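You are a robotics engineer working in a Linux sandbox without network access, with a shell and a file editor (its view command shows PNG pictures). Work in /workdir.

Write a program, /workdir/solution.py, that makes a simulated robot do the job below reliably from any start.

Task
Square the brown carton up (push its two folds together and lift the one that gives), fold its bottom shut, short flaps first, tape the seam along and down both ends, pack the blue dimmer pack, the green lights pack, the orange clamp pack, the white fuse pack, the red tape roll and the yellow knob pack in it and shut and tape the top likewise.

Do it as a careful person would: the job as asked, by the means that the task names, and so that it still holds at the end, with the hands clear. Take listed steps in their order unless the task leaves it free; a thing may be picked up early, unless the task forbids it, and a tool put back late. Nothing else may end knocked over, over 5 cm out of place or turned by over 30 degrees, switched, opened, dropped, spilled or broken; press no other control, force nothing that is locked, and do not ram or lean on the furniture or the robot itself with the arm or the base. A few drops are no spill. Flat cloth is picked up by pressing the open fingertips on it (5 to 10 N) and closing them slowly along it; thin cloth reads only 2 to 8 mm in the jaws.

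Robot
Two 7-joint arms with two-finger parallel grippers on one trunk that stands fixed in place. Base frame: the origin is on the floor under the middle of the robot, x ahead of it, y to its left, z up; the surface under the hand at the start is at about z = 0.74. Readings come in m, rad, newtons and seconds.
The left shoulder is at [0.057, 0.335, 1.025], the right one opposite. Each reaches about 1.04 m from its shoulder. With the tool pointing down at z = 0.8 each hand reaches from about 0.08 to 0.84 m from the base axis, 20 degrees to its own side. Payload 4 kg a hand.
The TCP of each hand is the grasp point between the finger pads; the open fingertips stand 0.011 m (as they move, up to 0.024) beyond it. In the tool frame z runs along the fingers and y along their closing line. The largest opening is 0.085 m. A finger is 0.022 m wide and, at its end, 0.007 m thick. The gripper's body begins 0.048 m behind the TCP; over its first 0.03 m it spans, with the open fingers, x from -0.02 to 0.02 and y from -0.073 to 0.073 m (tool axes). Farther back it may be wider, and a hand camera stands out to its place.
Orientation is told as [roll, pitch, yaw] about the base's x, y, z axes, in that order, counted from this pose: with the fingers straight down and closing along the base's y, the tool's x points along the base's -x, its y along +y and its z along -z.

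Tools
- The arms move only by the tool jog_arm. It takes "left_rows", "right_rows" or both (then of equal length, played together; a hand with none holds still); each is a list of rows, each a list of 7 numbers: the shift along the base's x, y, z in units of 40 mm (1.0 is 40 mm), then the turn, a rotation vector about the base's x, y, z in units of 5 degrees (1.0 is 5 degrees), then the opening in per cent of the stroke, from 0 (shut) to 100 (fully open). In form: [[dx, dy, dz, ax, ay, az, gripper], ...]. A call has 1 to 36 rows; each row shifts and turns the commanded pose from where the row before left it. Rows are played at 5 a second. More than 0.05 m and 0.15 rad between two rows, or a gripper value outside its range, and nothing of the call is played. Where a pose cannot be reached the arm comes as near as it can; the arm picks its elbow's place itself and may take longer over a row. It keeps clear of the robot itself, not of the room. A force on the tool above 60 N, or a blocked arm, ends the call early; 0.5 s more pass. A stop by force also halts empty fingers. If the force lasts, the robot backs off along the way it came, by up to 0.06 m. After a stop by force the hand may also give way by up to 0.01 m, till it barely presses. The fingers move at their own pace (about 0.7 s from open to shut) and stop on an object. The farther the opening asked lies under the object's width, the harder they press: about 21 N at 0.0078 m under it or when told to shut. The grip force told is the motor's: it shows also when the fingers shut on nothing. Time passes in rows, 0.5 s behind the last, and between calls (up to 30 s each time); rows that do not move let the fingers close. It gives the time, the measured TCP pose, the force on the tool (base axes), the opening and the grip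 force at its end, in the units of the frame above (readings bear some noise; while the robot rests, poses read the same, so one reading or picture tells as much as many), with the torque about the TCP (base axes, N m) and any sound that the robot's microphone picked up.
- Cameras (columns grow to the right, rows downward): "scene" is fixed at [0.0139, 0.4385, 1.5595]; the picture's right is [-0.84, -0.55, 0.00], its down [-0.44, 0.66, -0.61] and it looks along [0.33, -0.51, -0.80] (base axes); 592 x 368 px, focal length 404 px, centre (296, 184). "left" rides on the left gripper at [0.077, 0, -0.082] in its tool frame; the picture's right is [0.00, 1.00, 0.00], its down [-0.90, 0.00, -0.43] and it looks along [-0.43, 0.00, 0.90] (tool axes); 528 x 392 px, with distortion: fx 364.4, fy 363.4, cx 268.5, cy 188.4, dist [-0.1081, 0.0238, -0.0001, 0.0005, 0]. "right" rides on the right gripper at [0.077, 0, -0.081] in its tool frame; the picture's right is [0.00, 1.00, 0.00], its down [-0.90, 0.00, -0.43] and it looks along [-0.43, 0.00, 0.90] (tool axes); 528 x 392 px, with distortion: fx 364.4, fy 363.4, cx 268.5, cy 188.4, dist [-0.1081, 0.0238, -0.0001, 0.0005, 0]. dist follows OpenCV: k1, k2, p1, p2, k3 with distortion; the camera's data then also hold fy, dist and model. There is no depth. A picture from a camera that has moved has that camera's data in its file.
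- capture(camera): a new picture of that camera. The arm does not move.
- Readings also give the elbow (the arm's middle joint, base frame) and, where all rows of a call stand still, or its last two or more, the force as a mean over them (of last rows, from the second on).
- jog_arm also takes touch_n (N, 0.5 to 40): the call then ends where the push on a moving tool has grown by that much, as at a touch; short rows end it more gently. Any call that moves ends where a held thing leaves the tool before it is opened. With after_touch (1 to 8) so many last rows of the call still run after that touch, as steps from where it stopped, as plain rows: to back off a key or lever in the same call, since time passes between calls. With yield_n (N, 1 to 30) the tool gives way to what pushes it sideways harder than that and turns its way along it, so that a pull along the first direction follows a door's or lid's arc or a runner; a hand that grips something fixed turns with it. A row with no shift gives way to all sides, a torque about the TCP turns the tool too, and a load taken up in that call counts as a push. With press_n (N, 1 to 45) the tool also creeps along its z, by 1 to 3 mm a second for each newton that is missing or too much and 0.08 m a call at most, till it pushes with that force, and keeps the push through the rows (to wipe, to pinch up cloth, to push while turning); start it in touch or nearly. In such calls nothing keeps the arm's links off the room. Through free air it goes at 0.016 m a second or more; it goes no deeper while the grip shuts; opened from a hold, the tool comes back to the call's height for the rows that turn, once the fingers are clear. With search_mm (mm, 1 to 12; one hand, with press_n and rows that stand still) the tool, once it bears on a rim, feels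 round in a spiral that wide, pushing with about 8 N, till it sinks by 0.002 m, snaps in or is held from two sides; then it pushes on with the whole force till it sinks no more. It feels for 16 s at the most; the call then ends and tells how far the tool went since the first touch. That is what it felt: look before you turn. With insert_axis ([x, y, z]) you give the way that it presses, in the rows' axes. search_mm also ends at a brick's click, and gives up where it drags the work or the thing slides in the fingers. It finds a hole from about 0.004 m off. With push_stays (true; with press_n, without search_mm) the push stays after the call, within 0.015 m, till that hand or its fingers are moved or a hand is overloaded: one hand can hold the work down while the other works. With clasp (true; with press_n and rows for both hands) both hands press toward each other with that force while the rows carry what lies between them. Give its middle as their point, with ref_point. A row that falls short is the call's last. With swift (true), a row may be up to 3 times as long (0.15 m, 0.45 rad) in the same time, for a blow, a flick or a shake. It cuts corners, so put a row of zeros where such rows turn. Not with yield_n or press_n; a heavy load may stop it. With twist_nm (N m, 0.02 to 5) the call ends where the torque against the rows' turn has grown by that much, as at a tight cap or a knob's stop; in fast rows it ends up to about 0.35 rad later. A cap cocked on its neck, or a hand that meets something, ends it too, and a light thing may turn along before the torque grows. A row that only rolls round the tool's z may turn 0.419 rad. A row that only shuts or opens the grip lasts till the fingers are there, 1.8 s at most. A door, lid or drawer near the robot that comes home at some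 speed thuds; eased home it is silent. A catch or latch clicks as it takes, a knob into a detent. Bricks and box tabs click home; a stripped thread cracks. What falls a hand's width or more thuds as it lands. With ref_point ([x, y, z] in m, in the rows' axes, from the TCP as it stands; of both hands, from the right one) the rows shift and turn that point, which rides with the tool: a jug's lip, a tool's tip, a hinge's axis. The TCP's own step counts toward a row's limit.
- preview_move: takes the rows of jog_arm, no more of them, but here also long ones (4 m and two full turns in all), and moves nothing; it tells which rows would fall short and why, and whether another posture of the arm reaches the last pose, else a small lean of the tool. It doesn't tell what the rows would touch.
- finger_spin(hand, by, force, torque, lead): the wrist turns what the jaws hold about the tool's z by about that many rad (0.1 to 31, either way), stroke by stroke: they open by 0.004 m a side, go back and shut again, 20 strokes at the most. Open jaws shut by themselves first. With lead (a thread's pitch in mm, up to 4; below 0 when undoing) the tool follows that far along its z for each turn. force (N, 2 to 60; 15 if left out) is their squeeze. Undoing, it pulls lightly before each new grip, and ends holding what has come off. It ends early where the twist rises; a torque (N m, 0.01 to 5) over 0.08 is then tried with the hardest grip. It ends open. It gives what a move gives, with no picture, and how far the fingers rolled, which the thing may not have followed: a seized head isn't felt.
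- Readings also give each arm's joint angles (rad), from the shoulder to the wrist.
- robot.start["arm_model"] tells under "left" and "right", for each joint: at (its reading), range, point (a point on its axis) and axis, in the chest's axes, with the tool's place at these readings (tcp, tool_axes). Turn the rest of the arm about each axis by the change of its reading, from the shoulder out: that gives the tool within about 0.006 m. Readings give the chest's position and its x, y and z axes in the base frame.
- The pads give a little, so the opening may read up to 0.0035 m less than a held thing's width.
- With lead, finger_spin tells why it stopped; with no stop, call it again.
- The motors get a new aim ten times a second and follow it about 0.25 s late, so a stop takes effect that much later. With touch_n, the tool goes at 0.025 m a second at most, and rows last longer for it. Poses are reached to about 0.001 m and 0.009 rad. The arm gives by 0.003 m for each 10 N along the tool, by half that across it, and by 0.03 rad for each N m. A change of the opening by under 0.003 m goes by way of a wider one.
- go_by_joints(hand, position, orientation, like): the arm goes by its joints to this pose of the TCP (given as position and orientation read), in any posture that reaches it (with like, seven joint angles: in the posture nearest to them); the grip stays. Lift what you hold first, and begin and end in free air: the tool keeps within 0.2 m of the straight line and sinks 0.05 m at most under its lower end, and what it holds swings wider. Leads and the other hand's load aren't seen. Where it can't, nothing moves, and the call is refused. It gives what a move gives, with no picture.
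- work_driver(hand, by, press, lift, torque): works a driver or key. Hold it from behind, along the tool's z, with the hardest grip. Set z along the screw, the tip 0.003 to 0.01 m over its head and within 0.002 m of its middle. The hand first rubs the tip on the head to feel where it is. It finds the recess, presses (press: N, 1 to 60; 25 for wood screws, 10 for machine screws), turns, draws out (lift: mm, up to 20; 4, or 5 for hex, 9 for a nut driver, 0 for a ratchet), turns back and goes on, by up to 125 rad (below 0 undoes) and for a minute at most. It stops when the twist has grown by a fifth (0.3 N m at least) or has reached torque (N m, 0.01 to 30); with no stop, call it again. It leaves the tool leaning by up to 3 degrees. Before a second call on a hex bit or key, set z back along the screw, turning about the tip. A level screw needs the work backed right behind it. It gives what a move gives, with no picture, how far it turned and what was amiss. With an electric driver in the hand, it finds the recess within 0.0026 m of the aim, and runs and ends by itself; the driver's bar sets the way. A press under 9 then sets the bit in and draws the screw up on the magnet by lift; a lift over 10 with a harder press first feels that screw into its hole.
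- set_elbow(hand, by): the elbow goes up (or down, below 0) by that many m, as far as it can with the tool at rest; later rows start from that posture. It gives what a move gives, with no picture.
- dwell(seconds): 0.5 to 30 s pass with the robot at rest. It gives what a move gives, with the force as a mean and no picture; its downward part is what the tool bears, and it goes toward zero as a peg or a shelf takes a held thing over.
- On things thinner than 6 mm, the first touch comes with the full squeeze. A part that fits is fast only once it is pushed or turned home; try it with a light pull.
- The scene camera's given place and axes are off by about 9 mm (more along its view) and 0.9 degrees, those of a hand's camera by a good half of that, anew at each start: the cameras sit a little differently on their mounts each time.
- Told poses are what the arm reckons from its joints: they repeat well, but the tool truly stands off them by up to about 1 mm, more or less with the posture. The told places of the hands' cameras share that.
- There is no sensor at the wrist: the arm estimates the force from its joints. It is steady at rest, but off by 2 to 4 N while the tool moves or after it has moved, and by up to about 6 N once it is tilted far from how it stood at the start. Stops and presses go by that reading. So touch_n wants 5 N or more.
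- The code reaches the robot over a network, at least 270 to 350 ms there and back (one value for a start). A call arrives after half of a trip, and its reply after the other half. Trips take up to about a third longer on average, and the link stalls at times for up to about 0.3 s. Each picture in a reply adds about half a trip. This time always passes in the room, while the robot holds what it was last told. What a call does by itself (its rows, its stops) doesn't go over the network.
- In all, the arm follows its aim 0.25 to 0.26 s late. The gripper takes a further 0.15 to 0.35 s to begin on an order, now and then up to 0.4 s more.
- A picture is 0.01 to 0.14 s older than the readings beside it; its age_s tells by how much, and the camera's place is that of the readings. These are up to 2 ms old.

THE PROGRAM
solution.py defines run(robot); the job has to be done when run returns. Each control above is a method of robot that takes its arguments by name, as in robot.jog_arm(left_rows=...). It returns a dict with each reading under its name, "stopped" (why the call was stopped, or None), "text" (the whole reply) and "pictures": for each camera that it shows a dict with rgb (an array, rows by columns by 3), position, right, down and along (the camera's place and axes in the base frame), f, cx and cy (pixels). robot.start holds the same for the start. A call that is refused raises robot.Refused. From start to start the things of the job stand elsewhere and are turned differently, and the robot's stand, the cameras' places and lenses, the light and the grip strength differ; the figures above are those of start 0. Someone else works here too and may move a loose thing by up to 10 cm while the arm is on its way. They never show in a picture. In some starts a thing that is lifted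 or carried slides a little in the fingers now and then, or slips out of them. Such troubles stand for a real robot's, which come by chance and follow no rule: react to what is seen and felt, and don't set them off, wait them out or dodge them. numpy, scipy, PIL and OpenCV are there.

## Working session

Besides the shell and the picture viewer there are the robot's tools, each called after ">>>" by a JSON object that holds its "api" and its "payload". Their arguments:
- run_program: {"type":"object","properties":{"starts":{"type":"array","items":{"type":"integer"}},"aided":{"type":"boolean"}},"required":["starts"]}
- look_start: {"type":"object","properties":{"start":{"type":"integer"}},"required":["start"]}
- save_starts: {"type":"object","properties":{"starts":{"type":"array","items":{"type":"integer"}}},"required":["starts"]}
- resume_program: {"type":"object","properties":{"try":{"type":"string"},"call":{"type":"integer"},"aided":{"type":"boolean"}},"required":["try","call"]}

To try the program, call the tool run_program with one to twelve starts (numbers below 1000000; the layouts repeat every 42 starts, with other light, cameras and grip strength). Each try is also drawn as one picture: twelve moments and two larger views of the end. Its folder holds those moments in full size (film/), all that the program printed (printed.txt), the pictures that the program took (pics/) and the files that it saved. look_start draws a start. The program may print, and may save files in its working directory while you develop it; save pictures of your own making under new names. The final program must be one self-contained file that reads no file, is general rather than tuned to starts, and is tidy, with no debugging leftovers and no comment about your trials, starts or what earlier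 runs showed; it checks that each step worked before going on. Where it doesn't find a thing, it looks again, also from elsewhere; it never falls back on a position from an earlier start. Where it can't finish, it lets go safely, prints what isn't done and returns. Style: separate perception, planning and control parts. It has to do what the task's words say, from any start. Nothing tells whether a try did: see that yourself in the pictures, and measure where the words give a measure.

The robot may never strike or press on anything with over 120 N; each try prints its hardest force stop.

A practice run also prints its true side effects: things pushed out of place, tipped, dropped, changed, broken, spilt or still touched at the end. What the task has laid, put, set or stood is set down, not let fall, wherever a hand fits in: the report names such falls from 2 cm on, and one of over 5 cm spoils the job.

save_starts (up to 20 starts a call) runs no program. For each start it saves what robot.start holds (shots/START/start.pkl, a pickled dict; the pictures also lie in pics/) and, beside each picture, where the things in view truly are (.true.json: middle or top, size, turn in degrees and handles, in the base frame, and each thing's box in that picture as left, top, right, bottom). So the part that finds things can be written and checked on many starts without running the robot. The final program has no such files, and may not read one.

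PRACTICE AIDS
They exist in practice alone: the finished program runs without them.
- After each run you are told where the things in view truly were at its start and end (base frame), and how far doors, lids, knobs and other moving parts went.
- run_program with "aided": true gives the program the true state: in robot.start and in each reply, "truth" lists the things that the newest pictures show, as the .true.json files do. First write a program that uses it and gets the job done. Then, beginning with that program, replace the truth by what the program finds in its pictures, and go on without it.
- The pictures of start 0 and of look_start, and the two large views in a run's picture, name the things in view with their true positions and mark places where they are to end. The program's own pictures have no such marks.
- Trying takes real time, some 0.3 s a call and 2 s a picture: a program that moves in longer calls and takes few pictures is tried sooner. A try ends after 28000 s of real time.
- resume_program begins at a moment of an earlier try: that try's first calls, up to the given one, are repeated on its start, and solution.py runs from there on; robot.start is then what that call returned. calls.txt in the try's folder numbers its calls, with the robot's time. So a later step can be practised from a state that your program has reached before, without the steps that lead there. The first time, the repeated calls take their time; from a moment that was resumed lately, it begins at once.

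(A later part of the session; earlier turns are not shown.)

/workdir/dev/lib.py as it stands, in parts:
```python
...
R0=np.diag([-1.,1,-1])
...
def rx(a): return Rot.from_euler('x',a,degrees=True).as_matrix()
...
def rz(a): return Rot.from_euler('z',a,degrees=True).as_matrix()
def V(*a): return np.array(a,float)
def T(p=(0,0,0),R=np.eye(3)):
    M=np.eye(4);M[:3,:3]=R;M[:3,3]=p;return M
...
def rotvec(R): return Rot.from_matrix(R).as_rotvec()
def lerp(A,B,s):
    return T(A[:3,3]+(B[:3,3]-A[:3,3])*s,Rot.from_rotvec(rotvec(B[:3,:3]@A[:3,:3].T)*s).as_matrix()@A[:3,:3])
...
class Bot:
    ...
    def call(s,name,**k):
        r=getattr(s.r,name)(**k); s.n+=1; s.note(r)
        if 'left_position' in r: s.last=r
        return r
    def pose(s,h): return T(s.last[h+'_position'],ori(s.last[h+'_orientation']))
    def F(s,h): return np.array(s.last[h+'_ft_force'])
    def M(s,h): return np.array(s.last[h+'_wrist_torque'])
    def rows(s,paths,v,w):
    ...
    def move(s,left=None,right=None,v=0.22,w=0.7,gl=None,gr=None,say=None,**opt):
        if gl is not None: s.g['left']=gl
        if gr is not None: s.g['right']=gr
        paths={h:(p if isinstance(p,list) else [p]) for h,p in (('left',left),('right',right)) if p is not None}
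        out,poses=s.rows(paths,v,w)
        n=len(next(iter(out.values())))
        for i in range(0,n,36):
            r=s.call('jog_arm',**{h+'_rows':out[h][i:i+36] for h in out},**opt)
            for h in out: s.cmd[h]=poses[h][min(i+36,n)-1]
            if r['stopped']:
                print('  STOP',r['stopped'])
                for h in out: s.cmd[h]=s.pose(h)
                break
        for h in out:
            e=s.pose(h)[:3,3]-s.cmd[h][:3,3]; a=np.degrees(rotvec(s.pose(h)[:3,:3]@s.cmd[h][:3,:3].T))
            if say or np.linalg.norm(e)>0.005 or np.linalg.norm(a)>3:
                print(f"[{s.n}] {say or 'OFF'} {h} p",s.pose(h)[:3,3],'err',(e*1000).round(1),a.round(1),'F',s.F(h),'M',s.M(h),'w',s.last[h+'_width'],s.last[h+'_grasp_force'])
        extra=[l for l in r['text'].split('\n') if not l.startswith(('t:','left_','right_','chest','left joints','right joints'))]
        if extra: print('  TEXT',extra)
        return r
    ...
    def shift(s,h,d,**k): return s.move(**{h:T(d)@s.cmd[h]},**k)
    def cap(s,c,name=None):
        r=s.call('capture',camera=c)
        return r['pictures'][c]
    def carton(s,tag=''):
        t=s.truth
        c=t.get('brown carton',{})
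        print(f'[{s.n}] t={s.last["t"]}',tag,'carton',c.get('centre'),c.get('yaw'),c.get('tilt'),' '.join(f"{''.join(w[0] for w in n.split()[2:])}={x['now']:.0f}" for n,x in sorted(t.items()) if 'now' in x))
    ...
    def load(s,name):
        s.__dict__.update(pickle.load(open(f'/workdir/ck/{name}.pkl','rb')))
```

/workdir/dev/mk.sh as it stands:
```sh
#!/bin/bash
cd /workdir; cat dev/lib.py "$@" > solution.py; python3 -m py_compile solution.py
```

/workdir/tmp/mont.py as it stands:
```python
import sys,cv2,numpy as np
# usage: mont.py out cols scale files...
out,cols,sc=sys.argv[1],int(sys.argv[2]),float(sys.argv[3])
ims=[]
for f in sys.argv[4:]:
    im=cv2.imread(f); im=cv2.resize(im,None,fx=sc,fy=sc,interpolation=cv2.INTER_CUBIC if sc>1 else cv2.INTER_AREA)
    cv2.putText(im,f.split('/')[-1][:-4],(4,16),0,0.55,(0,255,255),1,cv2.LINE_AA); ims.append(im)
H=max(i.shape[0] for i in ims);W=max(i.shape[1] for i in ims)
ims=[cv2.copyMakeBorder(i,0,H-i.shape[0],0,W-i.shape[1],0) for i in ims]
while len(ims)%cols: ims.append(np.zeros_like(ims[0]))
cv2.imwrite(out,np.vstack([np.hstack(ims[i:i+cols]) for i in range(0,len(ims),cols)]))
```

View /workdir/tmp/a.png

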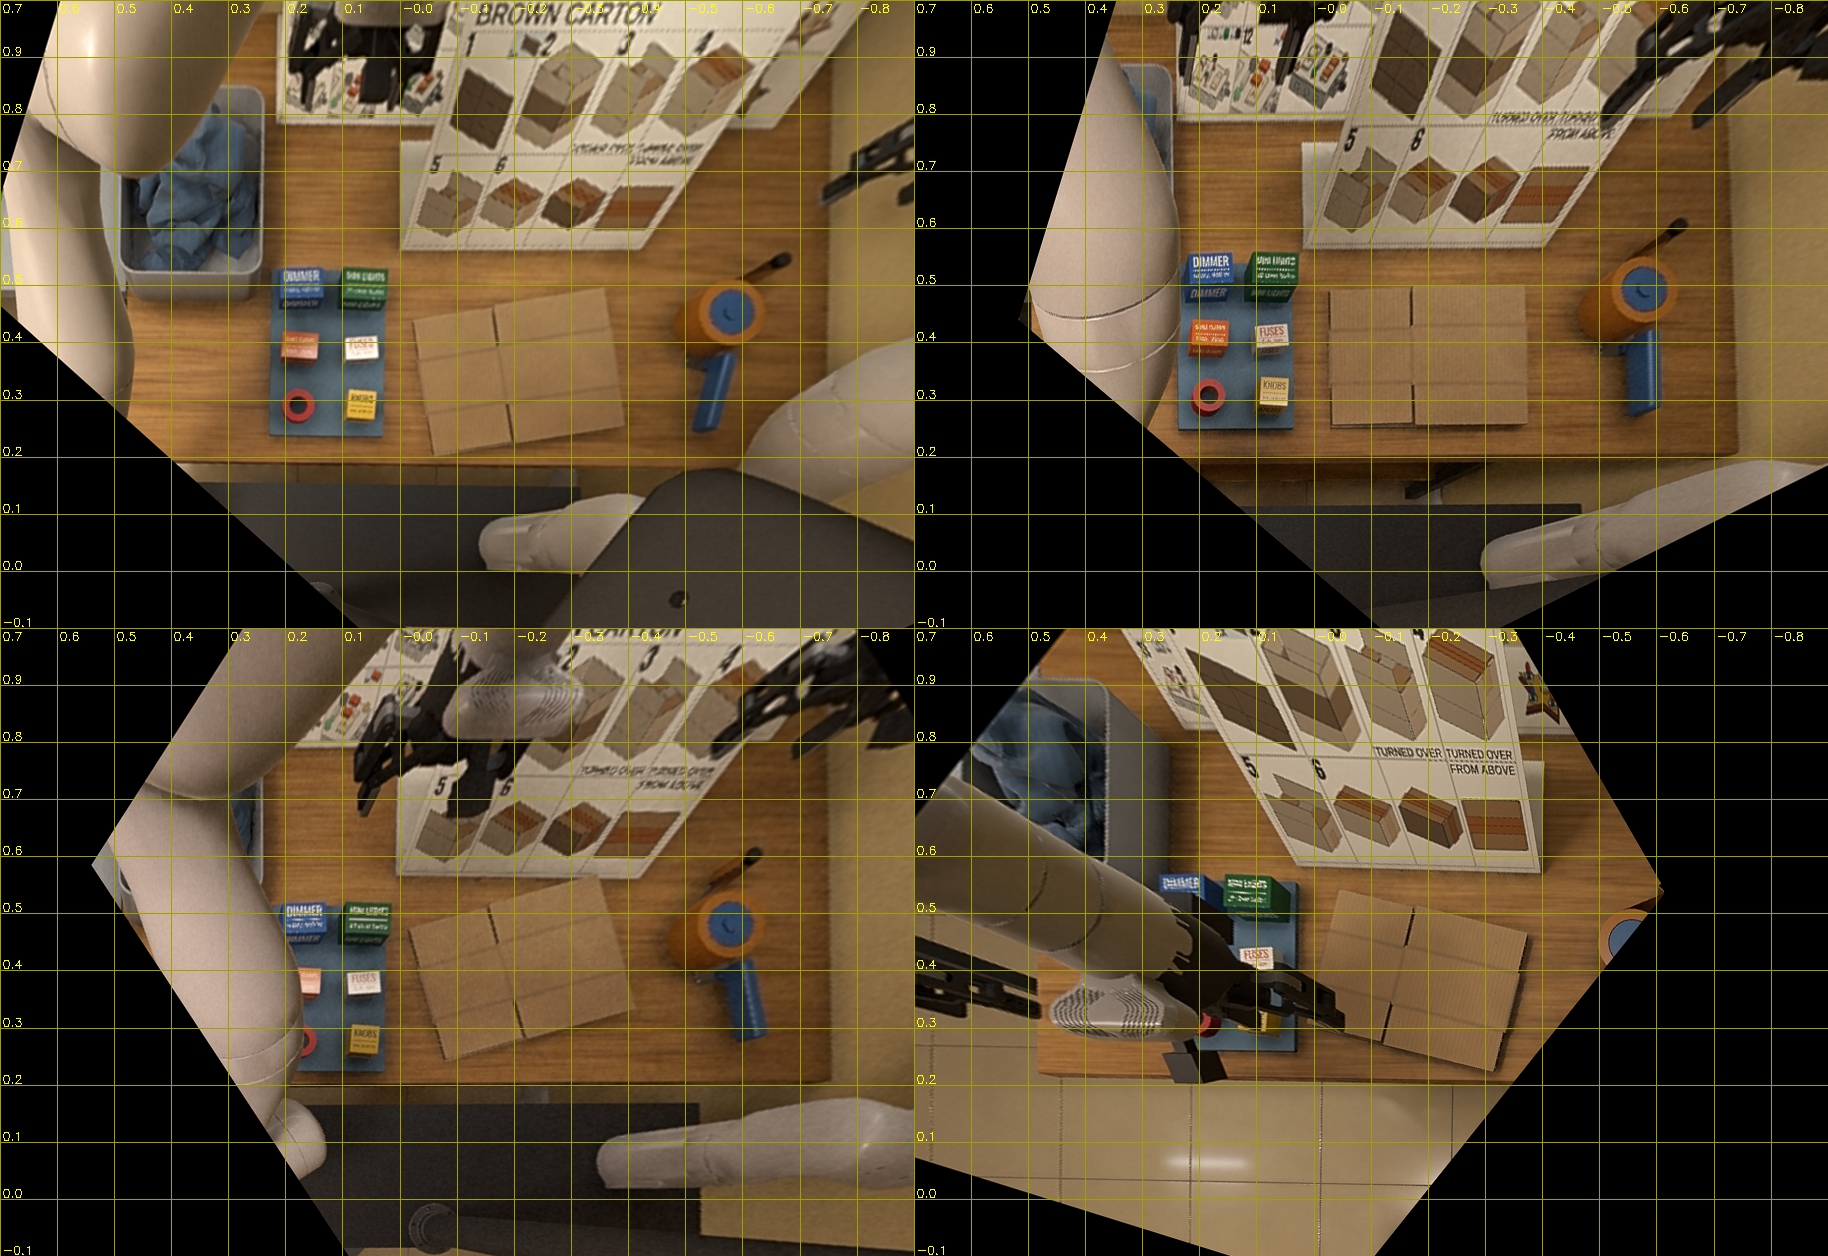

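```bash
cd /workdir; python3 - <<'E'
s=open('dev/lib.py').read()
s=s.replace("""        if 'left_position' in r: s.last=r
""","""        if 'left_position' in r:
            s.last=r
            with open('log.txt','a') as f: f.write(repr((s.n,name,k,{a:b for a,b in r.items() if a not in ('text','pictures')}))+'\\n')
""")
s=s.replace("'w',s.last[h+'_width'],s.last[h+'_grasp_force'])","'w',s.last[h+'_width'],s.last[h+'_grasp_force'],'el',np.array(s.last[h+'_elbow']).round(2))")
open('dev/lib.py','w').write(s)
E
cat > dev/e2.py <<'E'
def at(p,R,off): return T(V(*p)-R@V(*off),R)
def run(robot):
    b=Bot(robot)
    X=0.37
    RL=lambda a: rx(-a)@rz(-90)@R0     # camera toward +y, wrist leaning to +y
    RR=lambda a: rx(a)@R0
    lo=(-0.011,0,0.011)   # finger edge facing the carton
    ro=(0,-0.0425,0.011)
    b.move(left=at([X,-0.02,0.85],RL(0),lo),right=at([X,-0.38,0.85],RR(35),ro),say='over')
    b.cap('scene');b.carton()
    b.move(left=at([X,-0.02,0.7425],RL(0),lo),right=at([X,-0.378,0.7465],RR(35),ro),v=0.1,say='down')
    b.cap('right');b.cap('left');b.cap('scene');b.carton()
    b.move(right=at([X,-0.362,0.7465],RR(35),ro),v=0.03,say='touch');b.carton()
    for a in [5,10,20,30,45,60,75,90,100]:
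        r=0.137; t=np.radians(a)
        p=[X,-0.225+0.003-r*np.cos(t)-0.004*np.sin(t),0.743+r*np.sin(t)-0.003*np.cos(t)]
        b.move(left=at([X,-0.02,0.7425+0.011*0],RL(0),lo) if a<30 else at([X,-0.02,0.7425+0.022*np.sin(np.radians(a*0.3))],RL(a*0.3),lo),right=at(p,RR(35),ro),v=0.06,say=f'a{a}');b.carton()
        if a in (10,45,90): b.cap('scene')
    b.cap('scene')
    b.shift('right',[0,-0.04,0.0],v=0.05,say='back');b.carton()
    b.shift('right',[0,-0.04,0.0],v=0.05,say='back');b.carton()
    b.shift('right',[0,-0.04,0.04],v=0.05,say='back');b.carton()
    b.cap('scene')
    for i in range(3):
        b.call('dwell',seconds=3);b.carton()
E
dev/mk.sh dev/e2.py
```

```text
(no output)
```

>>> {"api": "run_program", "payload": {"starts": [19], "aided": true}}

```text
start 19: the program ran to its end; ended at 49 s after 27 calls; force stops 0; side effects: pressed on wallx- with the arm or base; picture: runs/007_start19/film.png
truly, at the start (base frame, m): brown carton middle [0.37, -0.125, 0.742], turned -90.0 degrees; blue dimmer pack middle [0.49, 0.192, 0.771], turned -88.0 degrees; brown carton inside top [0.325, -0.125, 0.813], turned -90.0 degrees; green lights pack middle [0.49, 0.086, 0.771], turned -92.0 degrees; orange clamp pack middle [0.39, 0.192, 0.766], turned -93.0 degrees; white fuse pack middle [0.39, 0.086, 0.762], turned -86.0 degrees; red tape roll middle [0.292, 0.192, 0.76], turned -90.0 degrees; yellow knob pack middle [0.292, 0.086, 0.765], turned -94.0 degrees; carton leaflet middle [0.66, -0.195, 0.873], turned -90.0 degrees; brown carton back top flap middle [0.456, -0.265, 0.751], turned to 0.0 degrees (shut 90.0, open 0.0); brown carton back wall middle [0.37, -0.265, 0.751], turned to 178.0 degrees (shut 90.0, open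 0.0); brown carton front top flap middle [0.456, -0.125, 0.742], turned to 0.0 degrees (shut 90.0, open 0.0); brown carton left top flap middle [0.452, -0.095, 0.748], turned to 0.0 degrees (shut 90.0, open 0.0); brown carton left wall middle [0.37, -0.095, 0.748], turned to 2.0 degrees (shut 90.0, open 0.0); goods board middle [0.39, 0.14, 0.745], turned -90.0 degrees; brown carton back bottom flap middle [0.284, -0.265, 0.751], turned to 0.0 degrees (shut 90.0, open 0.0)
truly, at the end (base frame, m): brown carton middle [0.37, -0.125, 0.742], turned -90.0 degrees; blue dimmer pack middle [0.49, 0.192, 0.771], turned -88.0 degrees; brown carton inside top [0.325, -0.125, 0.813], turned -90.0 degrees; green lights pack middle [0.49, 0.086, 0.771], turned -92.0 degrees; orange clamp pack middle [0.39, 0.192, 0.766], turned -93.0 degrees; white fuse pack middle [0.39, 0.086, 0.762], turned -86.0 degrees; red tape roll middle [0.292, 0.192, 0.76], turned -90.0 degrees; yellow knob pack middle [0.292, 0.086, 0.765], turned -94.0 degrees; brown carton left wall middle [0.37, -0.095, 0.748], turned to 2.0 degrees (shut 90.0, open 0.0); brown carton left top flap middle [0.452, -0.095, 0.748], turned to 0.0 degrees (shut 90.0, open 0.0); brown carton left bottom flap middle [0.288, -0.095, 0.748], turned to 0.0 degrees (shut 90.0, open 0.0); brown carton front top flap middle [0.456, -0.125, 0.742], turned to 0.0 degrees (shut 90.0, open 0.0); goods board middle [0.39, 0.14, 0.745], turned -90.0 degrees; brown carton front bottom flap middle [0.284, -0.125, 0.742], turned to 0.0 degrees (shut 90.0, open 0.0); brown carton back wall middle [0.37, -0.265, 0.751], turned to 178.0 degrees (shut 90.0, open 0.0); brown carton back top flap middle [0.456, -0.265, 0.751], turned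 to 0.0 degrees (shut 90.0, open 0.0)
truly, parts that move: brown carton back top flap turns from 90 (shut) to 0 (open) degrees: 0 at the start, 0 to 0 on the way, 0 at the end; brown carton back wall turns from 90 (shut) to 0 (open) degrees: 178 at the start, 178 to 178 on the way, 178 at the end; brown carton front top flap turns from 90 (shut) to 0 (open) degrees: 0 at the start, 0 to 0 on the way, 0 at the end; brown carton left top flap turns from 90 (shut) to 0 (open) degrees: 0 at the start, 0 to 0 on the way, 0 at the end; brown carton left wall turns from 90 (shut) to 0 (open) degrees: 2 at the start, 2 to 2 on the way, 2 at the end; brown carton back bottom flap turns from 90 (shut) to 0 (open) degrees: 0 at the start, 0 to 0 on the way, 0 at the end; brown carton left bottom flap turns from 90 (shut) to 0 (open) degrees: 0 at the start, 0 to 0 on the way, 0 at the end; brown carton right wall turns from 90 (shut) to 0 (open) degrees: 2 at the start, 2 to 2 on the way, 2 at the end
=0 btf=0 bw=178 fbf=0 ftf=0 lbf=0 ltf=0 lw=2 rbf=-0 rtf=-0 rw=2
[17] a90 left p [ 0.3696 -0.0064  0.7575] err [-0.4 -1.2  0.2] [ 0.6 -0.1  0.3] F [ 1.8 -2.6 -0.8] M [ 0.23  0.27 -0.11] w 0.0852 0.1 el [0.43 0.37 1.23]
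[17] a90 right p [ 0.3693 -0.1976  0.9132] err [-0.7 -0.1 -0.2] [ 0.3 -0.1 -0.3] F [-1.7  0.2 -1.9] M [ 0.05 -0.07  0.05] w 0.0852 0.1 el [ 0.21 -0.62  1.3 ]
  TEXT ['hardest press of base, trunk or arm so far: 145 N', 'stops so far: 7']
[17] t=29.5  carton [0.37, -0.125, 0.742] -90.0 0 bbf=0 btf=0 bw=178 fbf=0 ftf=0 lbf=0 ltf=0 lw=2 rbf=-0 rtf=-0 rw=2
[19] a100 left p [ 0.3699 -0.0064  0.7578] err [-0.1 -1.4  0.3] [0.3 0.1 0.1] F [ 2.  -1.6 -1.7] M [ 0.03  0.32 -0.21] w 0.0852 0.1 el [0.43 0.39 1.22]
[19] a100 right p [ 0.3696 -0.1735  0.911 ] err [-0.4  0.1 -0.8] [ 0.3 -0.1 -0.3] F [-2.7 -1.8 -0.3] M [-0.03 -0.35  0.  ] w 0.0852 0.1 el [ 0.23 -0.6   1.3 ]
  TEXT ['hardest press of base, trunk or arm so far: 145 N', 'stops so far: 7']
[19] t=31.2  carton [0.37, -0.125, 0.742] -90.0 0 bbf=0 btf=0 bw=178 fbf=0 ftf=0 lbf=0 ltf=0 lw=2 rbf=-0 rtf=-0 rw=2
[21] back right p [ 0.3697 -0.2136  0.912 ] err [-0.3  0.   0.2] [ 0.5 -0.1 -0.4] F [-2.2  0.2 -0.5] M [ 0.04 -0.24 -0.05] w 0.0852 0.1 el [ 0.2  -0.63  1.29]
  TEXT ['hardest press of base, trunk or arm so far: 145 N', 'stops so far: 7']
[21] t=33.4  carton [0.37, -0.125, 0.742] -90.0 0 bbf=0 btf=0 bw=178 fbf=0 ftf=0 lbf=0 ltf=0 lw=2 rbf=-0 rtf=-0 rw=2
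[22] back right p [ 0.37   -0.2541  0.9118] err [ 0.  -0.5 -0. ] [ 0.5 -0.2 -0.3] F [-0.8  1.2 -0.2] M [-0.22 -0.01  0.03] w 0.0852 0.0 el [ 0.17 -0.65  1.27]
  TEXT ['hardest press of base, trunk or arm so far: 145 N', 'stops so far: 7']
[22] t=35.0  carton [0.37, -0.125, 0.742] -90.0 0 bbf=0 btf=0 bw=178 fbf=0 ftf=0 lbf=0 ltf=0 lw=2 rbf=-0 rtf=-0 rw=2
[23] back right p [ 0.3699 -0.2945  0.9517] err [-0.1 -0.9 -0.1] [ 0.4 -0.2 -0.4] F [-2.7  1.3 -0.4] M [-0.25 -0.3  -0.13] w 0.0852 0.0 el [ 0.13 -0.66  1.27]
  TEXT ['hardest press of base, trunk or arm so far: 145 N', 'stops so far: 7']
[23] t=37.1  carton [0.37, -0.125, 0.742] -90.0 0 bbf=0 btf=0 bw=178 fbf=0 ftf=0 lbf=0 ltf=0 lw=2 rbf=-0 rtf=-0 rw=2
[25] t=41.4  carton [0.37, -0.125, 0.742] -90.0 0 bbf=0 btf=0 bw=178 fbf=0 ftf=0 lbf=0 ltf=0 lw=2 rbf=-0 rtf=-0 rw=2
[26] t=45.3  carton [0.37, -0.125, 0.742] -90.0 0 bbf=0 btf=0 bw=178 fbf=0 ftf=0 lbf=0 ltf=0 lw=2 rbf=-0 rtf=-0 rw=2
[27] t=49.1  carton [0.37, -0.125, 0.742] -90.0 0 bbf=0 btf=0 bw=178 fbf=0 ftf=0 lbf=0 ltf=0 lw=2 rbf=-0 rtf=-0 rw=2
```

```bash
cd /workdir; d=$(ls -d runs/* | tail -1); ls $d; cut -c1-200 $d/printed.txt | head -30; python3 tmp/mont.py tmp/b.png 3 1 $(ls $d/pics/*.png | tail -n +4)
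```

```text
calls.txt
film
film.png
log.txt
pics
printed.txt
solution.py
  STOP stopped in row 12 (right hand): the arm was blocked (upper arm on something outside); the commanded pose is now the measured one
[1] over left p [0.382  0.0038 0.8754] err [0. 0. 0.] [0. 0. 0.] F [ 1.7 -0.5  0.1] M [0.15 0.12 0.05] w 0.0852 0.0 el [0.38 0.3  1.29]
[1] over right p [ 0.3785 -0.3406  0.894 ] err [0. 0. 0.] [0. 0. 0.] F [-2.7 -1.  -1.2] M [ 0.11 -0.11  0.02] w 0.0852 0.0 el [ 0.13 -0.67  1.26]
  TEXT ['the right upper arm leant on something, up to 44 N', 'hardest press of base, trunk or arm so far: 44 N', 'stops so far: 1', 'stopped in row 12 (right hand): the arm was blocked (upper arm on 
[2] t=4.0  carton [0.37, -0.125, 0.742] -90.0 0 bbf=0 btf=0 bw=178 ftf=0 lbf=0 ltf=0 lw=2
  STOP stopped in row 3 (right hand): the arm was blocked (upper arm on something outside); the commanded pose is now the measured one
[3] down left p [0.3792 0.0034 0.8492] err [0. 0. 0.] [0. 0. 0.] F [ 0.5 -0.4 -0.2] M [ 0.12 -0.07 -0.02] w 0.0852 0.0 el [0.39 0.29 1.28]
[3] down right p [ 0.3774 -0.3437  0.874 ] err [0. 0. 0.] [0. 0. 0.] F [0.1 6.2 0. ] M [-0.65  0.15  0.16] w 0.0852 0.1 el [ 0.14 -0.68  1.25]
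  TEXT ['the right upper arm leant on something, up to 138 N', 'hardest press of base, trunk or arm so far: 138 N', 'stops so far: 2', 'stopped in row 3 (right hand): the arm was blocked (upper arm on
[6] t=6.6  carton [0.37, -0.125, 0.742] -90.0 0 bbf=0 btf=0 bw=178 ftf=0 lbf=0 ltf=0 lw=2 rbf=-0 rtf=-0 rw=2
  STOP stopped in row 3 (right hand): the arm was blocked (upper arm on something outside); the commanded pose is now the measured one
[7] touch right p [ 0.3787 -0.3472  0.869 ] err [0. 0. 0.] [0. 0. 0.] F [-2.3  0.4 -1.5] M [-0.06 -0.18  0.04] w 0.0852 0.0 el [ 0.14 -0.68  1.25]
  TEXT ['the right upper arm leant on something, up to 140 N', 'hardest press of base, trunk or arm so far: 139 N', 'stops so far: 3', 'stopped in row 3 (right hand): the arm was blocked (upper arm on
[7] t=10.3  carton [0.37, -0.125, 0.742] -90.0 0 bbf=0 btf=0 bw=178 ftf=0 lbf=0 ltf=0 lw=2 rbf=-0 rtf=-0 rw=2
  STOP stopped in row 4 (right hand): the arm was blocked (upper arm on something outside); the commanded pose is now the measured one
[8] a5 left p [ 0.3778 -0.0014  0.8296] err [0. 0. 0.] [0. 0. 0.] F [ 2.4 -2.5 -2. ] M [ 0.32  0.34 -0.01] w 0.0852 0.0 el [0.4  0.29 1.27]
[8] a5 right p [ 0.3778 -0.3501  0.8535] err [0. 0. 0.] [0. 0. 0.] F [-1.9  0.  -0.2] M [-0.1  -0.15  0.  ] w 0.0852 0.1 el [ 0.14 -0.67  1.26]
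  TEXT ['the right upper arm leant on something, up to 127 N', 'hardest press of base, trunk or arm so far: 139 N', 'stops so far: 4', 'stopped in row 4 (right hand): the arm was blocked (upper arm on
[8] t=12.9  carton [0.37, -0.125, 0.742] -90.0 0 bbf=0 btf=0 bw=178 ftf=0 lbf=0 ltf=0 lw=2 rbf=-0 rtf=-0 rw=2
  STOP stopped in row 4 (right hand): the arm was blocked (upper arm on something outside); the commanded pose is now the measured one
[9] a10 left p [ 0.3756 -0.0036  0.8097] err [0. 0. 0.] [0. 0. 0.] F [ 1.5 -0.7 -0.3] M [0.04 0.25 0.02] w 0.0852 0.1 el [0.41 0.28 1.26]
[9] a10 right p [ 0.3774 -0.3479  0.843 ] err [0. 0. 0.] [0. 0. 0.] F [ 0.  -1.7  1.3] M [-0.05  0.    0.2 ] w 0.0852 0.1 el [ 0.15 -0.68  1.25]
  TEXT ['the right upper arm leant on something, up to 145 N', 'hardest press of base, trunk or arm so far: 145 N', 'stops so far: 5', 'stopped in row 4 (right hand): the arm was blocked (upper arm on
[9] t=15.4  carton [0.37, -0.125, 0.742] -90.0 0 bbf=0 btf=0 bw=178 ftf=0 lbf=0 ltf=0 lw=2 rbf=-0 rtf=-0 rw=2
  STOP stopped in row 4 (right hand): the arm was blocked (upper arm on something outside); the commanded pose is now the measured one
[11] a20 left p [ 0.3742 -0.0051  0.7895] err [0. 0. 0.] [0. 0. 0.] F [ 0.3 -0.3 -1.3] M [ 0.08 -0.02  0.04] w 0.0852 0.0 el [0.41 0.27 1.25]
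[11] a20 right p [ 0.3724 -0.3419  0.8368] err [0. 0. 0.] [0. 0. 0.] F [-3.   0.5 -0.1] M [-0.13 -0.24 -0.1 ] w 0.0852 0.0 el [ 0.15 -0.67  1.25]
  TEXT ['the right upper arm leant on something, up to 126 N', 'hardest press of base, trunk or arm so far: 145 N', 'stops so far: 6', 'stopped in row 4 (right hand): the arm was blocked (upper arm on
[11] t=20.6  carton [0.37, -0.125, 0.742] -90.0 0 bbf=0 btf=0 bw=178 ftf=0 lbf=0 ltf=0 lw=2 rbf=-0 rtf=-0 rw=2
  STOP stopped in row 3 (right hand): the arm was blocked (upper arm on something outside); the commanded pose is now the measured one
```

View /workdir/tmp/b.png

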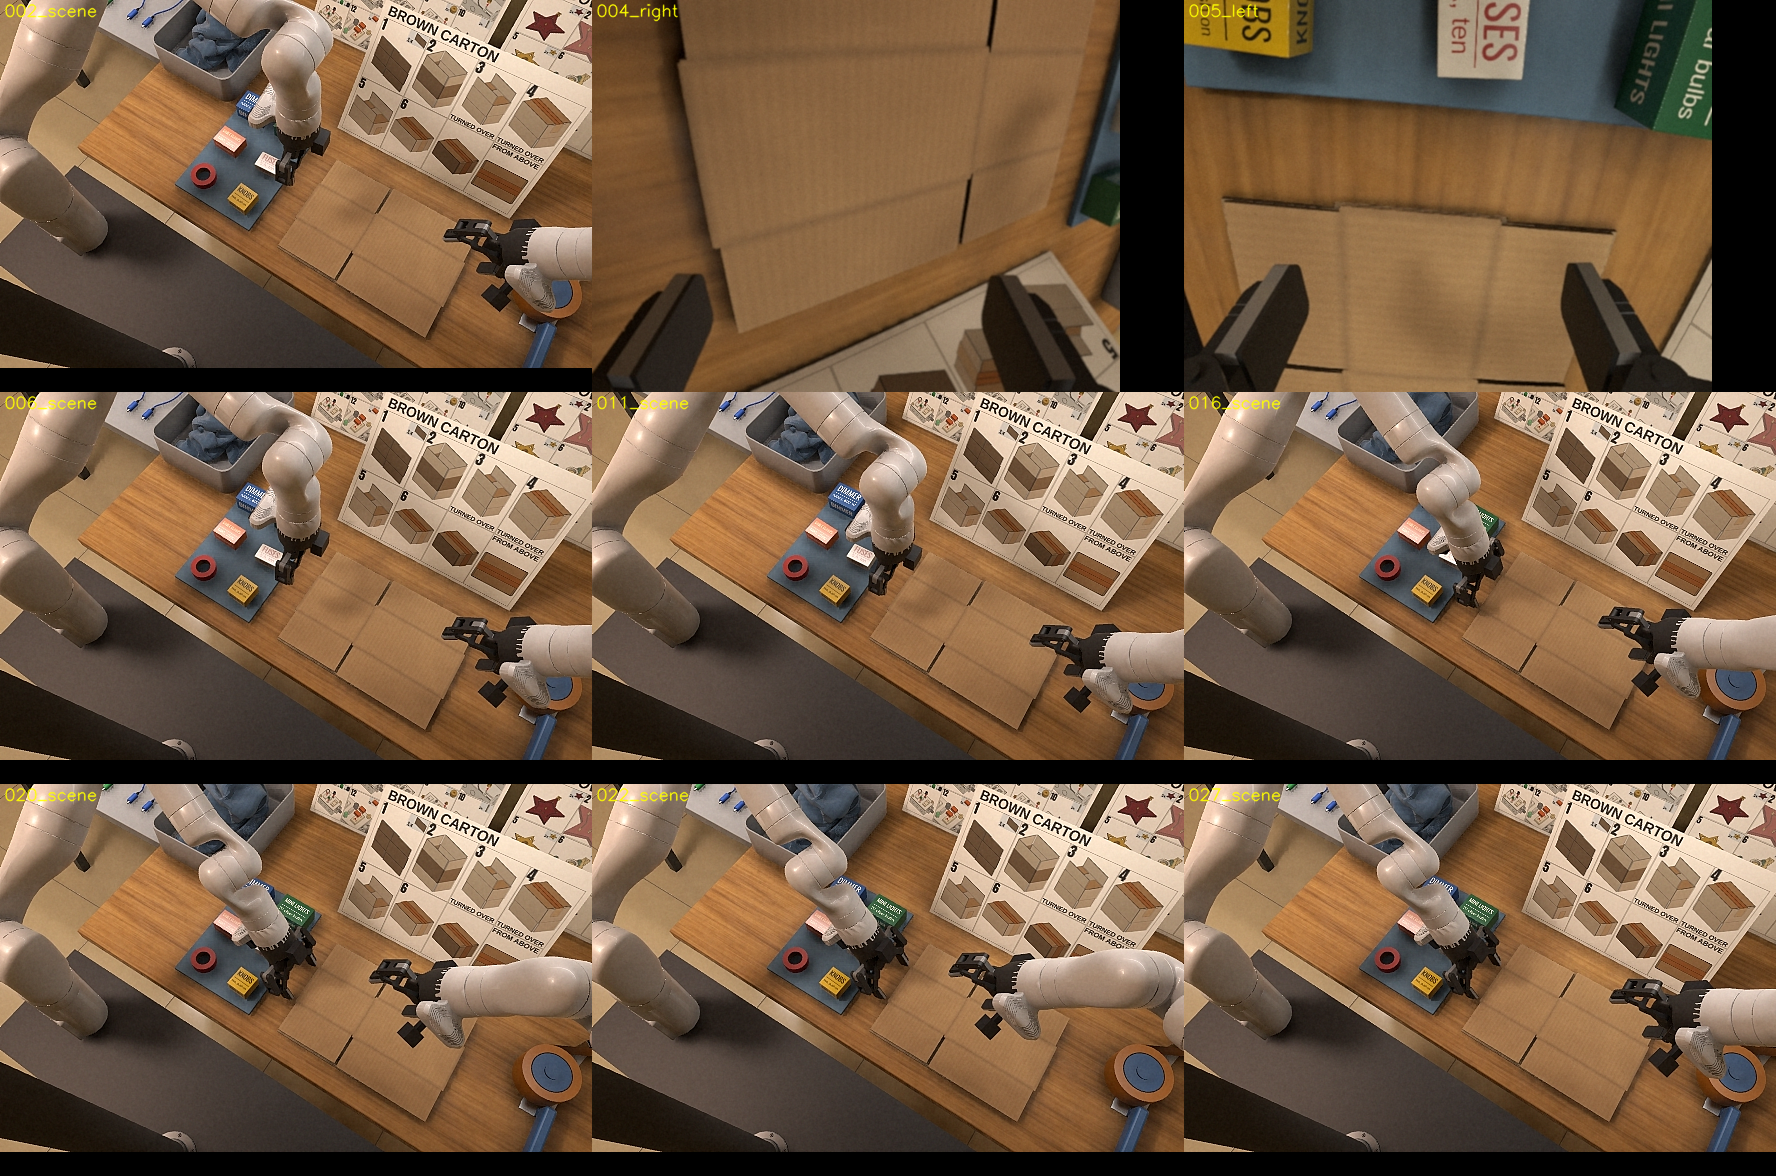

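```bash
cd /workdir; cat > dev/kin.py <<'E'
class Kin:
    def __init__(s,m,chest=(0,0,1.0248)):
        s.q0=np.array(m['at']); s.lim=np.array(m['range']); s.pt=np.array(m['point'])+chest
        s.ax=np.array(m['axis']); s.ax/=np.linalg.norm(s.ax,axis=1)[:,None]
        u,_,vt=np.linalg.svd(np.array(m['tool_axes']).T)
        s.M=T(np.array(m['tcp'])+chest,u@vt)
        s.K=np.array([np.cross(np.eye(3),a) for a in s.ax]); s.K2=s.K@s.K
    def fk(s,q):
        d=q-s.q0
        Rs=np.eye(3)+np.sin(d)[:,None,None]*s.K+(1-np.cos(d))[:,None,None]*s.K2
        R=np.eye(3);t=np.zeros(3);P=np.empty((7,3));A=np.empty((7,3))
        for i in range(7):
            P[i]=R@s.pt[i]+t;A[i]=R@s.ax[i]
            R=R@Rs[i]; t=P[i]-R@s.pt[i]
        M=T(t,R)@s.M
        J=np.vstack([np.cross(A,M[:3,3]-P).T,A.T])
        return M,P,J
    def err(s,M,G): return np.r_[G[:3,3]-M[:3,3],rotvec(G[:3,:3]@M[:3,:3].T)]
    def ik(s,q,G,n=6,lam=1e-4):
        q=q.copy()
        for _ in range(n):
            M,P,J=s.fk(q); e=s.err(M,G)
            if np.abs(e).max()<1e-4: break
            q+=J.T@np.linalg.solve(J@J.T+lam*np.eye(6),e)
        return q
E
cat > tmp/k.py <<'E'
exec(open('dev/lib.py').read());exec(open('dev/kin.py').read())
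import sys
d=pickle.load(open('shots/19/start.pkl','rb'))
K={h:Kin(d['arm_model'][h]) for h in H}
prev=d
for l in open(sys.argv[1]):
    n,name,k,r=eval(l)
    for h in H:
        if h+'_rows' in k:
            q0=np.array(prev[h+'_joint angles']);q1=np.array(r[h+'_joint angles'])
            A=K[h].fk(q0)[0];B,P,J=K[h].fk(q1)
            q=q0
            for s in np.linspace(0,1,21)[1:]: q=K[h].ik(q,lerp(A,B,s))
            nv=np.linalg.svd(J)[2][-1]; nv*=np.sign(nv[0])
            print(n,h[0],len(k[h+'_rows']),q1.round(2),'null',nv.round(2),'dev %.3f'%((q1-q)@nv),'fkerr',((B[:3,3]-r[h+'_position'])*1000).round(1))
    prev=r
E
python3 tmp/k.py runs/007_start19/log.txt
```

```text
1 l 12 [ 0.12  0.9  -1.22  1.7   0.9   1.21  3.01] null [ 0.16 -0.38  0.58  0.01 -0.46 -0.41  0.36] dev -0.403 fkerr [-0.2 -0.  -0.1]
1 r 12 [-1.32  0.98 -1.43  2.04  0.52  0.96  2.83] null [ 0.04 -0.4   0.42  0.   -0.51 -0.25  0.58] dev -0.666 fkerr [-0.1  0.1 -0.2]
3 l 7 [ 0.14  0.94 -1.18  1.73  0.95  1.16  3.  ] null [ 0.17 -0.37  0.57  0.01 -0.46 -0.42  0.35] dev 0.004 fkerr [-0.1 -1.8 -0.2]
3 r 7 [-1.32  1.03 -1.42  2.07  0.6   0.94  2.79] null [ 0.05 -0.4   0.42  0.   -0.5  -0.29  0.57] dev -0.071 fkerr [ 0.4 -1.8 -0.8]
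7 r 16 [-1.31  1.03 -1.42  2.08  0.64  0.93  2.76] null [ 0.05 -0.4   0.42  0.   -0.5  -0.31  0.56] dev -0.029 fkerr [ 0.1 -0.9 -0.5]
8 l 9 [ 0.15  0.97 -1.16  1.75  0.99  1.12  3.  ] null [ 0.18 -0.37  0.57  0.01 -0.46 -0.44  0.34] dev 0.004 fkerr [ 0.   0.2 -0.6]
8 r 9 [-1.3   1.   -1.34  2.1   0.62  0.86  2.81] null [ 0.09 -0.38  0.42  0.   -0.52 -0.29  0.57] dev 0.102 fkerr [-0.5 -0.3 -0.2]
9 l 7 [ 0.18  1.   -1.13  1.75  1.01  1.1   2.99] null [ 0.18 -0.37  0.57  0.01 -0.46 -0.44  0.32] dev 0.003 fkerr [ 0.1  0.3 -0.3]
9 r 7 [-1.29  1.03 -1.33  2.11  0.67  0.84  2.78] null [ 0.09 -0.38  0.42  0.   -0.51 -0.31  0.56] dev -0.045 fkerr [-0.3  0.5  0.2]
11 l 5 [ 0.19  1.03 -1.1   1.77  1.06  1.06  2.98] null [ 0.19 -0.37  0.56  0.01 -0.45 -0.46  0.31] dev 0.002 fkerr [-0.5 -0.5  0. ]
11 r 5 [-1.28  1.01 -1.29  2.13  0.64  0.79  2.82] null [ 0.1  -0.36  0.41  0.   -0.53 -0.29  0.57] dev 0.074 fkerr [-0.2 -0.1  0.4]
12 l 3 [ 0.13  1.06 -1.08  1.87  1.17  0.9   2.94] null [ 0.2  -0.37  0.55  0.01 -0.44 -0.5   0.29] dev 0.006 fkerr [-0.3 -1.1  0.2]
12 r 3 [-1.27  1.04 -1.33  2.14  0.65  0.8   2.77] null [ 0.09 -0.37  0.4   0.   -0.53 -0.29  0.57] dev -0.057 fkerr [ 0.3 -1.2 -0.7]
13 l 4 [ 0.06  1.07 -1.07  1.96  1.28  0.75  2.88] null [ 0.21 -0.38  0.54  0.01 -0.41 -0.54  0.25] dev 0.003 fkerr [ 0.5 -0.1  0. ]
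13 r 4 [-1.26  1.04 -1.4   2.15  0.57  0.8   2.73] null [ 0.05 -0.37  0.38  0.   -0.54 -0.26  0.6 ] dev -0.006 fkerr [ 0.2 -0.3 -0.1]
15 l 3 [ 0.    1.07 -1.07  2.02  1.37  0.65  2.84] null [ 0.22 -0.39  0.54  0.01 -0.38 -0.57  0.21] dev 0.000 fkerr [ 0.3  0.3 -0.1]
15 r 3 [-1.22  0.98 -1.45  2.16  0.52  0.78  2.67] null [ 0.03 -0.37  0.36  0.   -0.55 -0.23  0.62] dev -0.006 fkerr [-0.4 -0.   0. ]
16 l 3 [-0.05  1.08 -1.06  2.06  1.46  0.55  2.8 ] null [ 0.23 -0.4   0.55  0.01 -0.32 -0.6   0.15] dev 0.006 fkerr [ 0.5 -0.2  0.1]
16 r 3 [-1.14  0.93 -1.48  2.17  0.49  0.74  2.6 ] null [ 0.02 -0.35  0.34  0.   -0.57 -0.21  0.63] dev -0.006 fkerr [ 0.1 -0.1  0. ]
17 l 3 [-0.1   1.09 -1.04  2.11  1.59  0.46  2.72] null [ 0.25 -0.42  0.57  0.01 -0.18 -0.63 -0.  ] dev 0.005 fkerr [ 0.8 -0.2  0.3]
17 r 3 [-1.05  0.89 -1.47  2.19  0.48  0.67  2.52] null [ 0.02 -0.33  0.32  0.   -0.59 -0.19  0.64] dev -0.007 fkerr [0.2 0.3 0.3]
19 l 2 [-0.14  1.11 -1.04  2.13  1.69  0.42  2.67] null [ 0.25 -0.43  0.57  0.01 -0.03 -0.64 -0.15] dev 0.003 fkerr [-0.1 -0.2  0. ]
19 r 2 [-0.97  0.86 -1.44  2.2   0.48  0.61  2.47] null [ 0.03 -0.3   0.3   0.   -0.61 -0.18  0.64] dev -0.006 fkerr [ 0.9 -0.3  0.5]
21 r 4 [-1.1   0.9  -1.47  2.18  0.47  0.7   2.56] null [ 0.02 -0.34  0.33  0.   -0.58 -0.19  0.64] dev 0.023 fkerr [ 0.1 -0.   0.1]
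22 r 4 [-1.21  0.96 -1.5   2.15  0.49  0.8   2.64] null [ 0.01 -0.37  0.36  0.   -0.55 -0.22  0.62] dev -0.008 fkerr [ 0.2 -0.  -0.5]
23 r 6 [-1.34  0.96 -1.61  2.05  0.43  1.    2.71] null [ 0.05  0.41 -0.39  0.    0.51  0.21 -0.61] dev 0.009 fkerr [-0.4  0.5 -0.2]
```

```bash
cd /workdir; cat > dev/kin.py <<'E'
class Kin:
    """Batched kinematics: q is (N,7)."""
    def __init__(s,m,chest=(0,0,1.0248)):
        s.q0=np.array(m['at']); s.lim=np.array(m['range']); s.pt=np.array(m['point'])+chest
        s.ax=np.array(m['axis']); s.ax/=np.linalg.norm(s.ax,axis=1)[:,None]
        u,_,vt=np.linalg.svd(np.array(m['tool_axes']).T)
        s.M=T(np.array(m['tcp'])+chest,u@vt)
        s.K=np.array([np.cross(np.eye(3),a) for a in s.ax]); s.K2=s.K@s.K
    def fk(s,q):
        q=np.atleast_2d(q); N=len(q); d=q-s.q0
        Rs=np.eye(3)+np.sin(d)[...,None,None]*s.K+(1-np.cos(d))[...,None,None]*s.K2
        R=np.broadcast_to(np.eye(3),(N,3,3));t=np.zeros((N,3));P=np.empty((N,7,3));A=np.empty((N,7,3))
        for i in range(7):
            P[:,i]=R@s.pt[i]+t;A[:,i]=R@s.ax[i]
            R=R@Rs[:,i]; t=P[:,i]-R@s.pt[i]
        p=R@s.M[:3,3]+t; R=R@s.M[:3,:3]
        J=np.concatenate([np.cross(A,p[:,None]-P),A],2).transpose(0,2,1)
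        return p,R,P,J
    def step(s,q,G,lam=1e-5,cap=0.5):
        p,R,P,J=s.fk(q)
        e=np.concatenate([G[:3,3]-p,Rot.from_matrix(G[:3,:3]@R.transpose(0,2,1)).as_rotvec()],1)
        dq=(J.transpose(0,2,1)@np.linalg.solve(J@J.transpose(0,2,1)+lam*np.eye(6),e[...,None]))[...,0]
        dq/=np.maximum(1,np.abs(dq).max(1,keepdims=True)/cap)
        return q+dq,np.abs(e).max(1)
    def postures(s,G,n=400):
        q=np.random.default_rng(0).uniform(s.lim[:,0],s.lim[:,1],(n,7))
        for i in range(25): q,e=s.step(q,G,1e-3 if i<18 else 1e-5)
        q=(q+np.pi)%(2*np.pi)-np.pi
        return q[(e<1e-3)&(s.margin(q)>0.05)]
    def margin(s,q): return np.minimum(q-s.lim[:,0],s.lim[:,1]-q).min(-1)
    def follow(s,q,path):
        out=[];err=[]
        for G in path:
            q,_=s.step(q,G); q,e=s.step(q,G); out.append(q);err.append(e)
        return np.stack(out,1),np.stack(err,1)
    def spheres(s,q):
        p,R,P,J=s.fk(q)
        seg=lambda a,b,ts:[a+(b-a)*t for t in ts]
        c=seg(P[:,1],P[:,3],(.4,.6,.8,1))+seg(P[:,3],P[:,5],(.25,.5,.75,1))
        hand=np.array([[0,0,-.25],[0,0,-.18],[0,0,-.11],[.055,.02,-.17],[.055,-.02,-.17],[.08,0,-.085]])
        c=np.concatenate([np.stack(c,1),p[:,None]+hand@R.transpose(0,2,1)],1)
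        return c,np.array([.052,.052,.056,.062,.052,.048,.048,.052,.046,.046,.045,.033,.033,.024])
def densify(path,d=0.03,a=0.12):
    out=[path[0]]
    for B in path[1:]:
        A=out[-1]
        k=int(max(np.linalg.norm(B[:3,3]-A[:3,3])/d,np.linalg.norm(rotvec(B[:3,:3]@A[:3,:3].T))/a))+1
        out+=[lerp(A,B,(j+1)/k) for j in range(k)]
    return out
class Room:
    def __init__(s,dx=0,dy=0): s.dx=dx;s.dy=dy
    def dist(s,c):
        x=c[...,0]-s.dx;y=c[...,1]-s.dy;z=c[...,2]-0.74
        wall=y+0.725
        leaf=np.maximum.reduce([(0.555-x)*0.8+z*0.58,z-0.27,y-0.03,-0.42-y])
        mast=np.hypot(c[...,0]+0.05,c[...,1])-0.04
        base=np.hypot(np.hypot(c[...,0]-0.06,np.abs(c[...,1])-0.33),np.maximum(z-0.22,0))-0.05
        return np.minimum.reduce([wall,leaf,z,mast,base])
def clearance(k,q,room,other=None):
    c,r=k.spheres(q); d=room.dist(c)-r
    d[:,8:]+=0.04
    if other is not None:
        oc,orr=other
        d=np.minimum(d,(np.linalg.norm(c[:,:,None]-oc,axis=-1)-orr).min(-1)-r+0.02)
    return d.min(1)
def rate(k,Q,E,room):
    N,L,_=Q.shape; q=Q.reshape(-1,7)
    cl=clearance(k,q,room).reshape(N,L).min(1)
    mg=k.margin(Q).min(1)
    jump=np.abs(np.diff(Q,axis=1)).max((1,2)) if L>1 else 0*mg
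    cost=np.maximum(0,0.08-cl)/0.03+np.maximum(0,0.3-mg)/0.12+np.maximum(0,jump-0.22)/0.1
    cost+=100*(cl<0.02)+100*(mg<0.06)+100*(E.max(1)>0.02)
    return cost,cl,mg,jump
class Bot2(Bot):
    def __init__(s,robot,dx=0,dy=0):
        super().__init__(robot); s.room=Room(dx,dy)
        if 'arm_model' in robot.start: s.k={h:Kin(robot.start['arm_model'][h]) for h in H}
    def q(s,h): return np.array(s.last[h+'_joint angles'])
    def ready(s,h,path,lift=None):
        """bring the arm to path[0] in a posture from which the path can be followed"""
        k=s.k[h]; path=densify(path); q0=s.q(h)
        lead=densify([s.cmd[h],path[0]])
        Q,E=k.follow(q0[None],lead+path); c0,cl,mg,jp=rate(k,Q,E,s.room)
        if c0[0]<0.8:
            return s.move(**{h:path[0]})
        qs=k.postures(path[0]); Q,E=k.follow(qs,path); c,cl,mg,jp=rate(k,Q,E,s.room)
        o='left' if h=='right' else 'right'; oc,orr=s.k[o].spheres(s.q(o))
        ts=np.linspace(0,1,25)[:,None]
        tr=q0+(qs-q0)[:,None]*ts
        tc=clearance(k,tr.reshape(-1,7),s.room,(oc[0],orr)).reshape(len(qs),-1).min(1)
        z=k.fk(tr.reshape(-1,7))[0][:,2].reshape(len(qs),-1); sink=np.minimum(z[:,0],z[:,-1])-z.min(1)
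        c=c+0.3*np.linalg.norm(qs-q0,axis=1)+100*(tc<0.02)+np.maximum(0,sink-0.01)/0.02
        i=c.argmin()
        if c0[0]<c[i]: return s.move(**{h:path[0]})
        print('posture',h,qs[i].round(2),'cost %.1f clear %.3f margin %.2f jump %.2f transit %.3f sink %.3f (direct %.1f)'%(c[i],cl[i],mg[i],jp[i],tc[i],sink[i],c0[0]))
        if c[i]>100: raise RuntimeError('no posture')
        return s.joints(h,qs[i],path[0])
    def joints(s,h,q,G):
        k=s.k[h]; q0=s.q(h); n=int(np.abs(q-q0).max()/1.0)+1
        for j in range(1,n+1):
            qq=q0+(q-q0)*j/n; p,R,_,_=k.fk(qq); M=T(p[0],R[0]) if j<n else G
            r=s.call('go_by_joints',hand=h,position=[float(x) for x in M[:3,3]],orientation=[float(x) for x in Rot.from_matrix(M[:3,:3]@R0).as_euler('xyz')],like=[float(x) for x in qq])
            if r['stopped'] or np.abs(s.q(h)-qq).max()>0.1: print('  joints',r['stopped'],s.q(h),qq)
        s.cmd[h]=G
def at(p,R,off): return T(V(*p)-R@V(*off),R)
E
python3 - <<'E'
s=open('/workdir/dev/lib.py').read()
s=s.replace("""                for h in out: s.cmd[h]=s.pose(h)
""","""                if 'blocked' in r['stopped']: raise RuntimeError(r['stopped'])
                for h in out: s.cmd[h]=s.pose(h)
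""").replace("'left joints','right joints')","'left joints','right joints','hardest','stops so')")
s+='''
import sys,traceback
def run(robot):
    out=sys.stdout; sys.stdout=open('out.txt','w')
    try: main(robot)
    except Exception: traceback.print_exc(file=sys.stdout)
    sys.stdout.close(); sys.stdout=out
'''
open('/workdir/dev/lib.py','w').write(s)
E
cat > dev/mk.sh <<'E'
#!/bin/bash
cd /workdir; cat dev/lib.py dev/kin.py "$@" > solution.py; python3 -m py_compile solution.py
E
cat > dev/show.sh <<'E'
#!/bin/bash
cd /workdir; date; d=$(ls -d runs/* | tail -1); echo $d; cut -c1-230 $d/out.txt; python3 tmp/mont.py tmp/b.png ${1:-3} ${2:-1} $(ls $d/pics/*.png | grep -v /000_)
E
chmod +x dev/*.sh
cat > dev/e2.py <<'E'
def main(robot):
    b=Bot2(robot)
    X=0.37
    RL=lambda a: rx(-a)@rz(-90)@R0     # camera toward +y, wrist leaning to +y
    RR=lambda a: rx(a)@R0
    lo=(-0.011,0,0.011)   # finger edge facing the carton
    ro=(0,-0.0425,0.011)
    A=[5,10,20,30,45,60,75,90,100]
    L=[at([X,-0.02,0.90],RL(0),lo),at([X,-0.02,0.7425],RL(0),lo)]
    R=[at([X,-0.38,0.88],RR(35),ro),at([X,-0.378,0.7465],RR(35),ro)]
    for a in A:
        r=0.137; t=np.radians(a)
        p=[X,-0.225+0.003-r*np.cos(t)-0.004*np.sin(t),0.743+r*np.sin(t)-0.003*np.cos(t)]
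        L.append(at([X,-0.02,0.7425],RL(0),lo) if a<30 else at([X,-0.02,0.7425+0.022*np.sin(np.radians(a*0.3))],RL(a*0.3),lo)); R.append(at(p,RR(35),ro))
    b.ready('left',L);b.ready('right',R)
    b.move(left=L[1],right=R[1],v=0.1,say='down')
    b.cap('right');b.cap('left');b.cap('scene');b.carton()
    b.move(right=at([X,-0.362,0.7465],RR(35),ro),v=0.03,say='touch');b.carton()
    for a,l,r in zip(A,L[2:],R[2:]):
        b.move(left=l,right=r,v=0.06,say=f'a{a}');b.carton()
        if a in (10,45,90): b.cap('scene')
    b.cap('scene')
    b.shift('right',[0,-0.04,0.0],v=0.05,say='back');b.carton()
    b.shift('right',[0,-0.04,0.0],v=0.05,say='back');b.carton()
    b.shift('right',[0,-0.04,0.04],v=0.05,say='back');b.carton()
    b.cap('scene')
    for i in range(3):
        b.call('dwell',seconds=3);b.carton()
E
dev/mk.sh dev/e2.py
```

```text
(no output)
```

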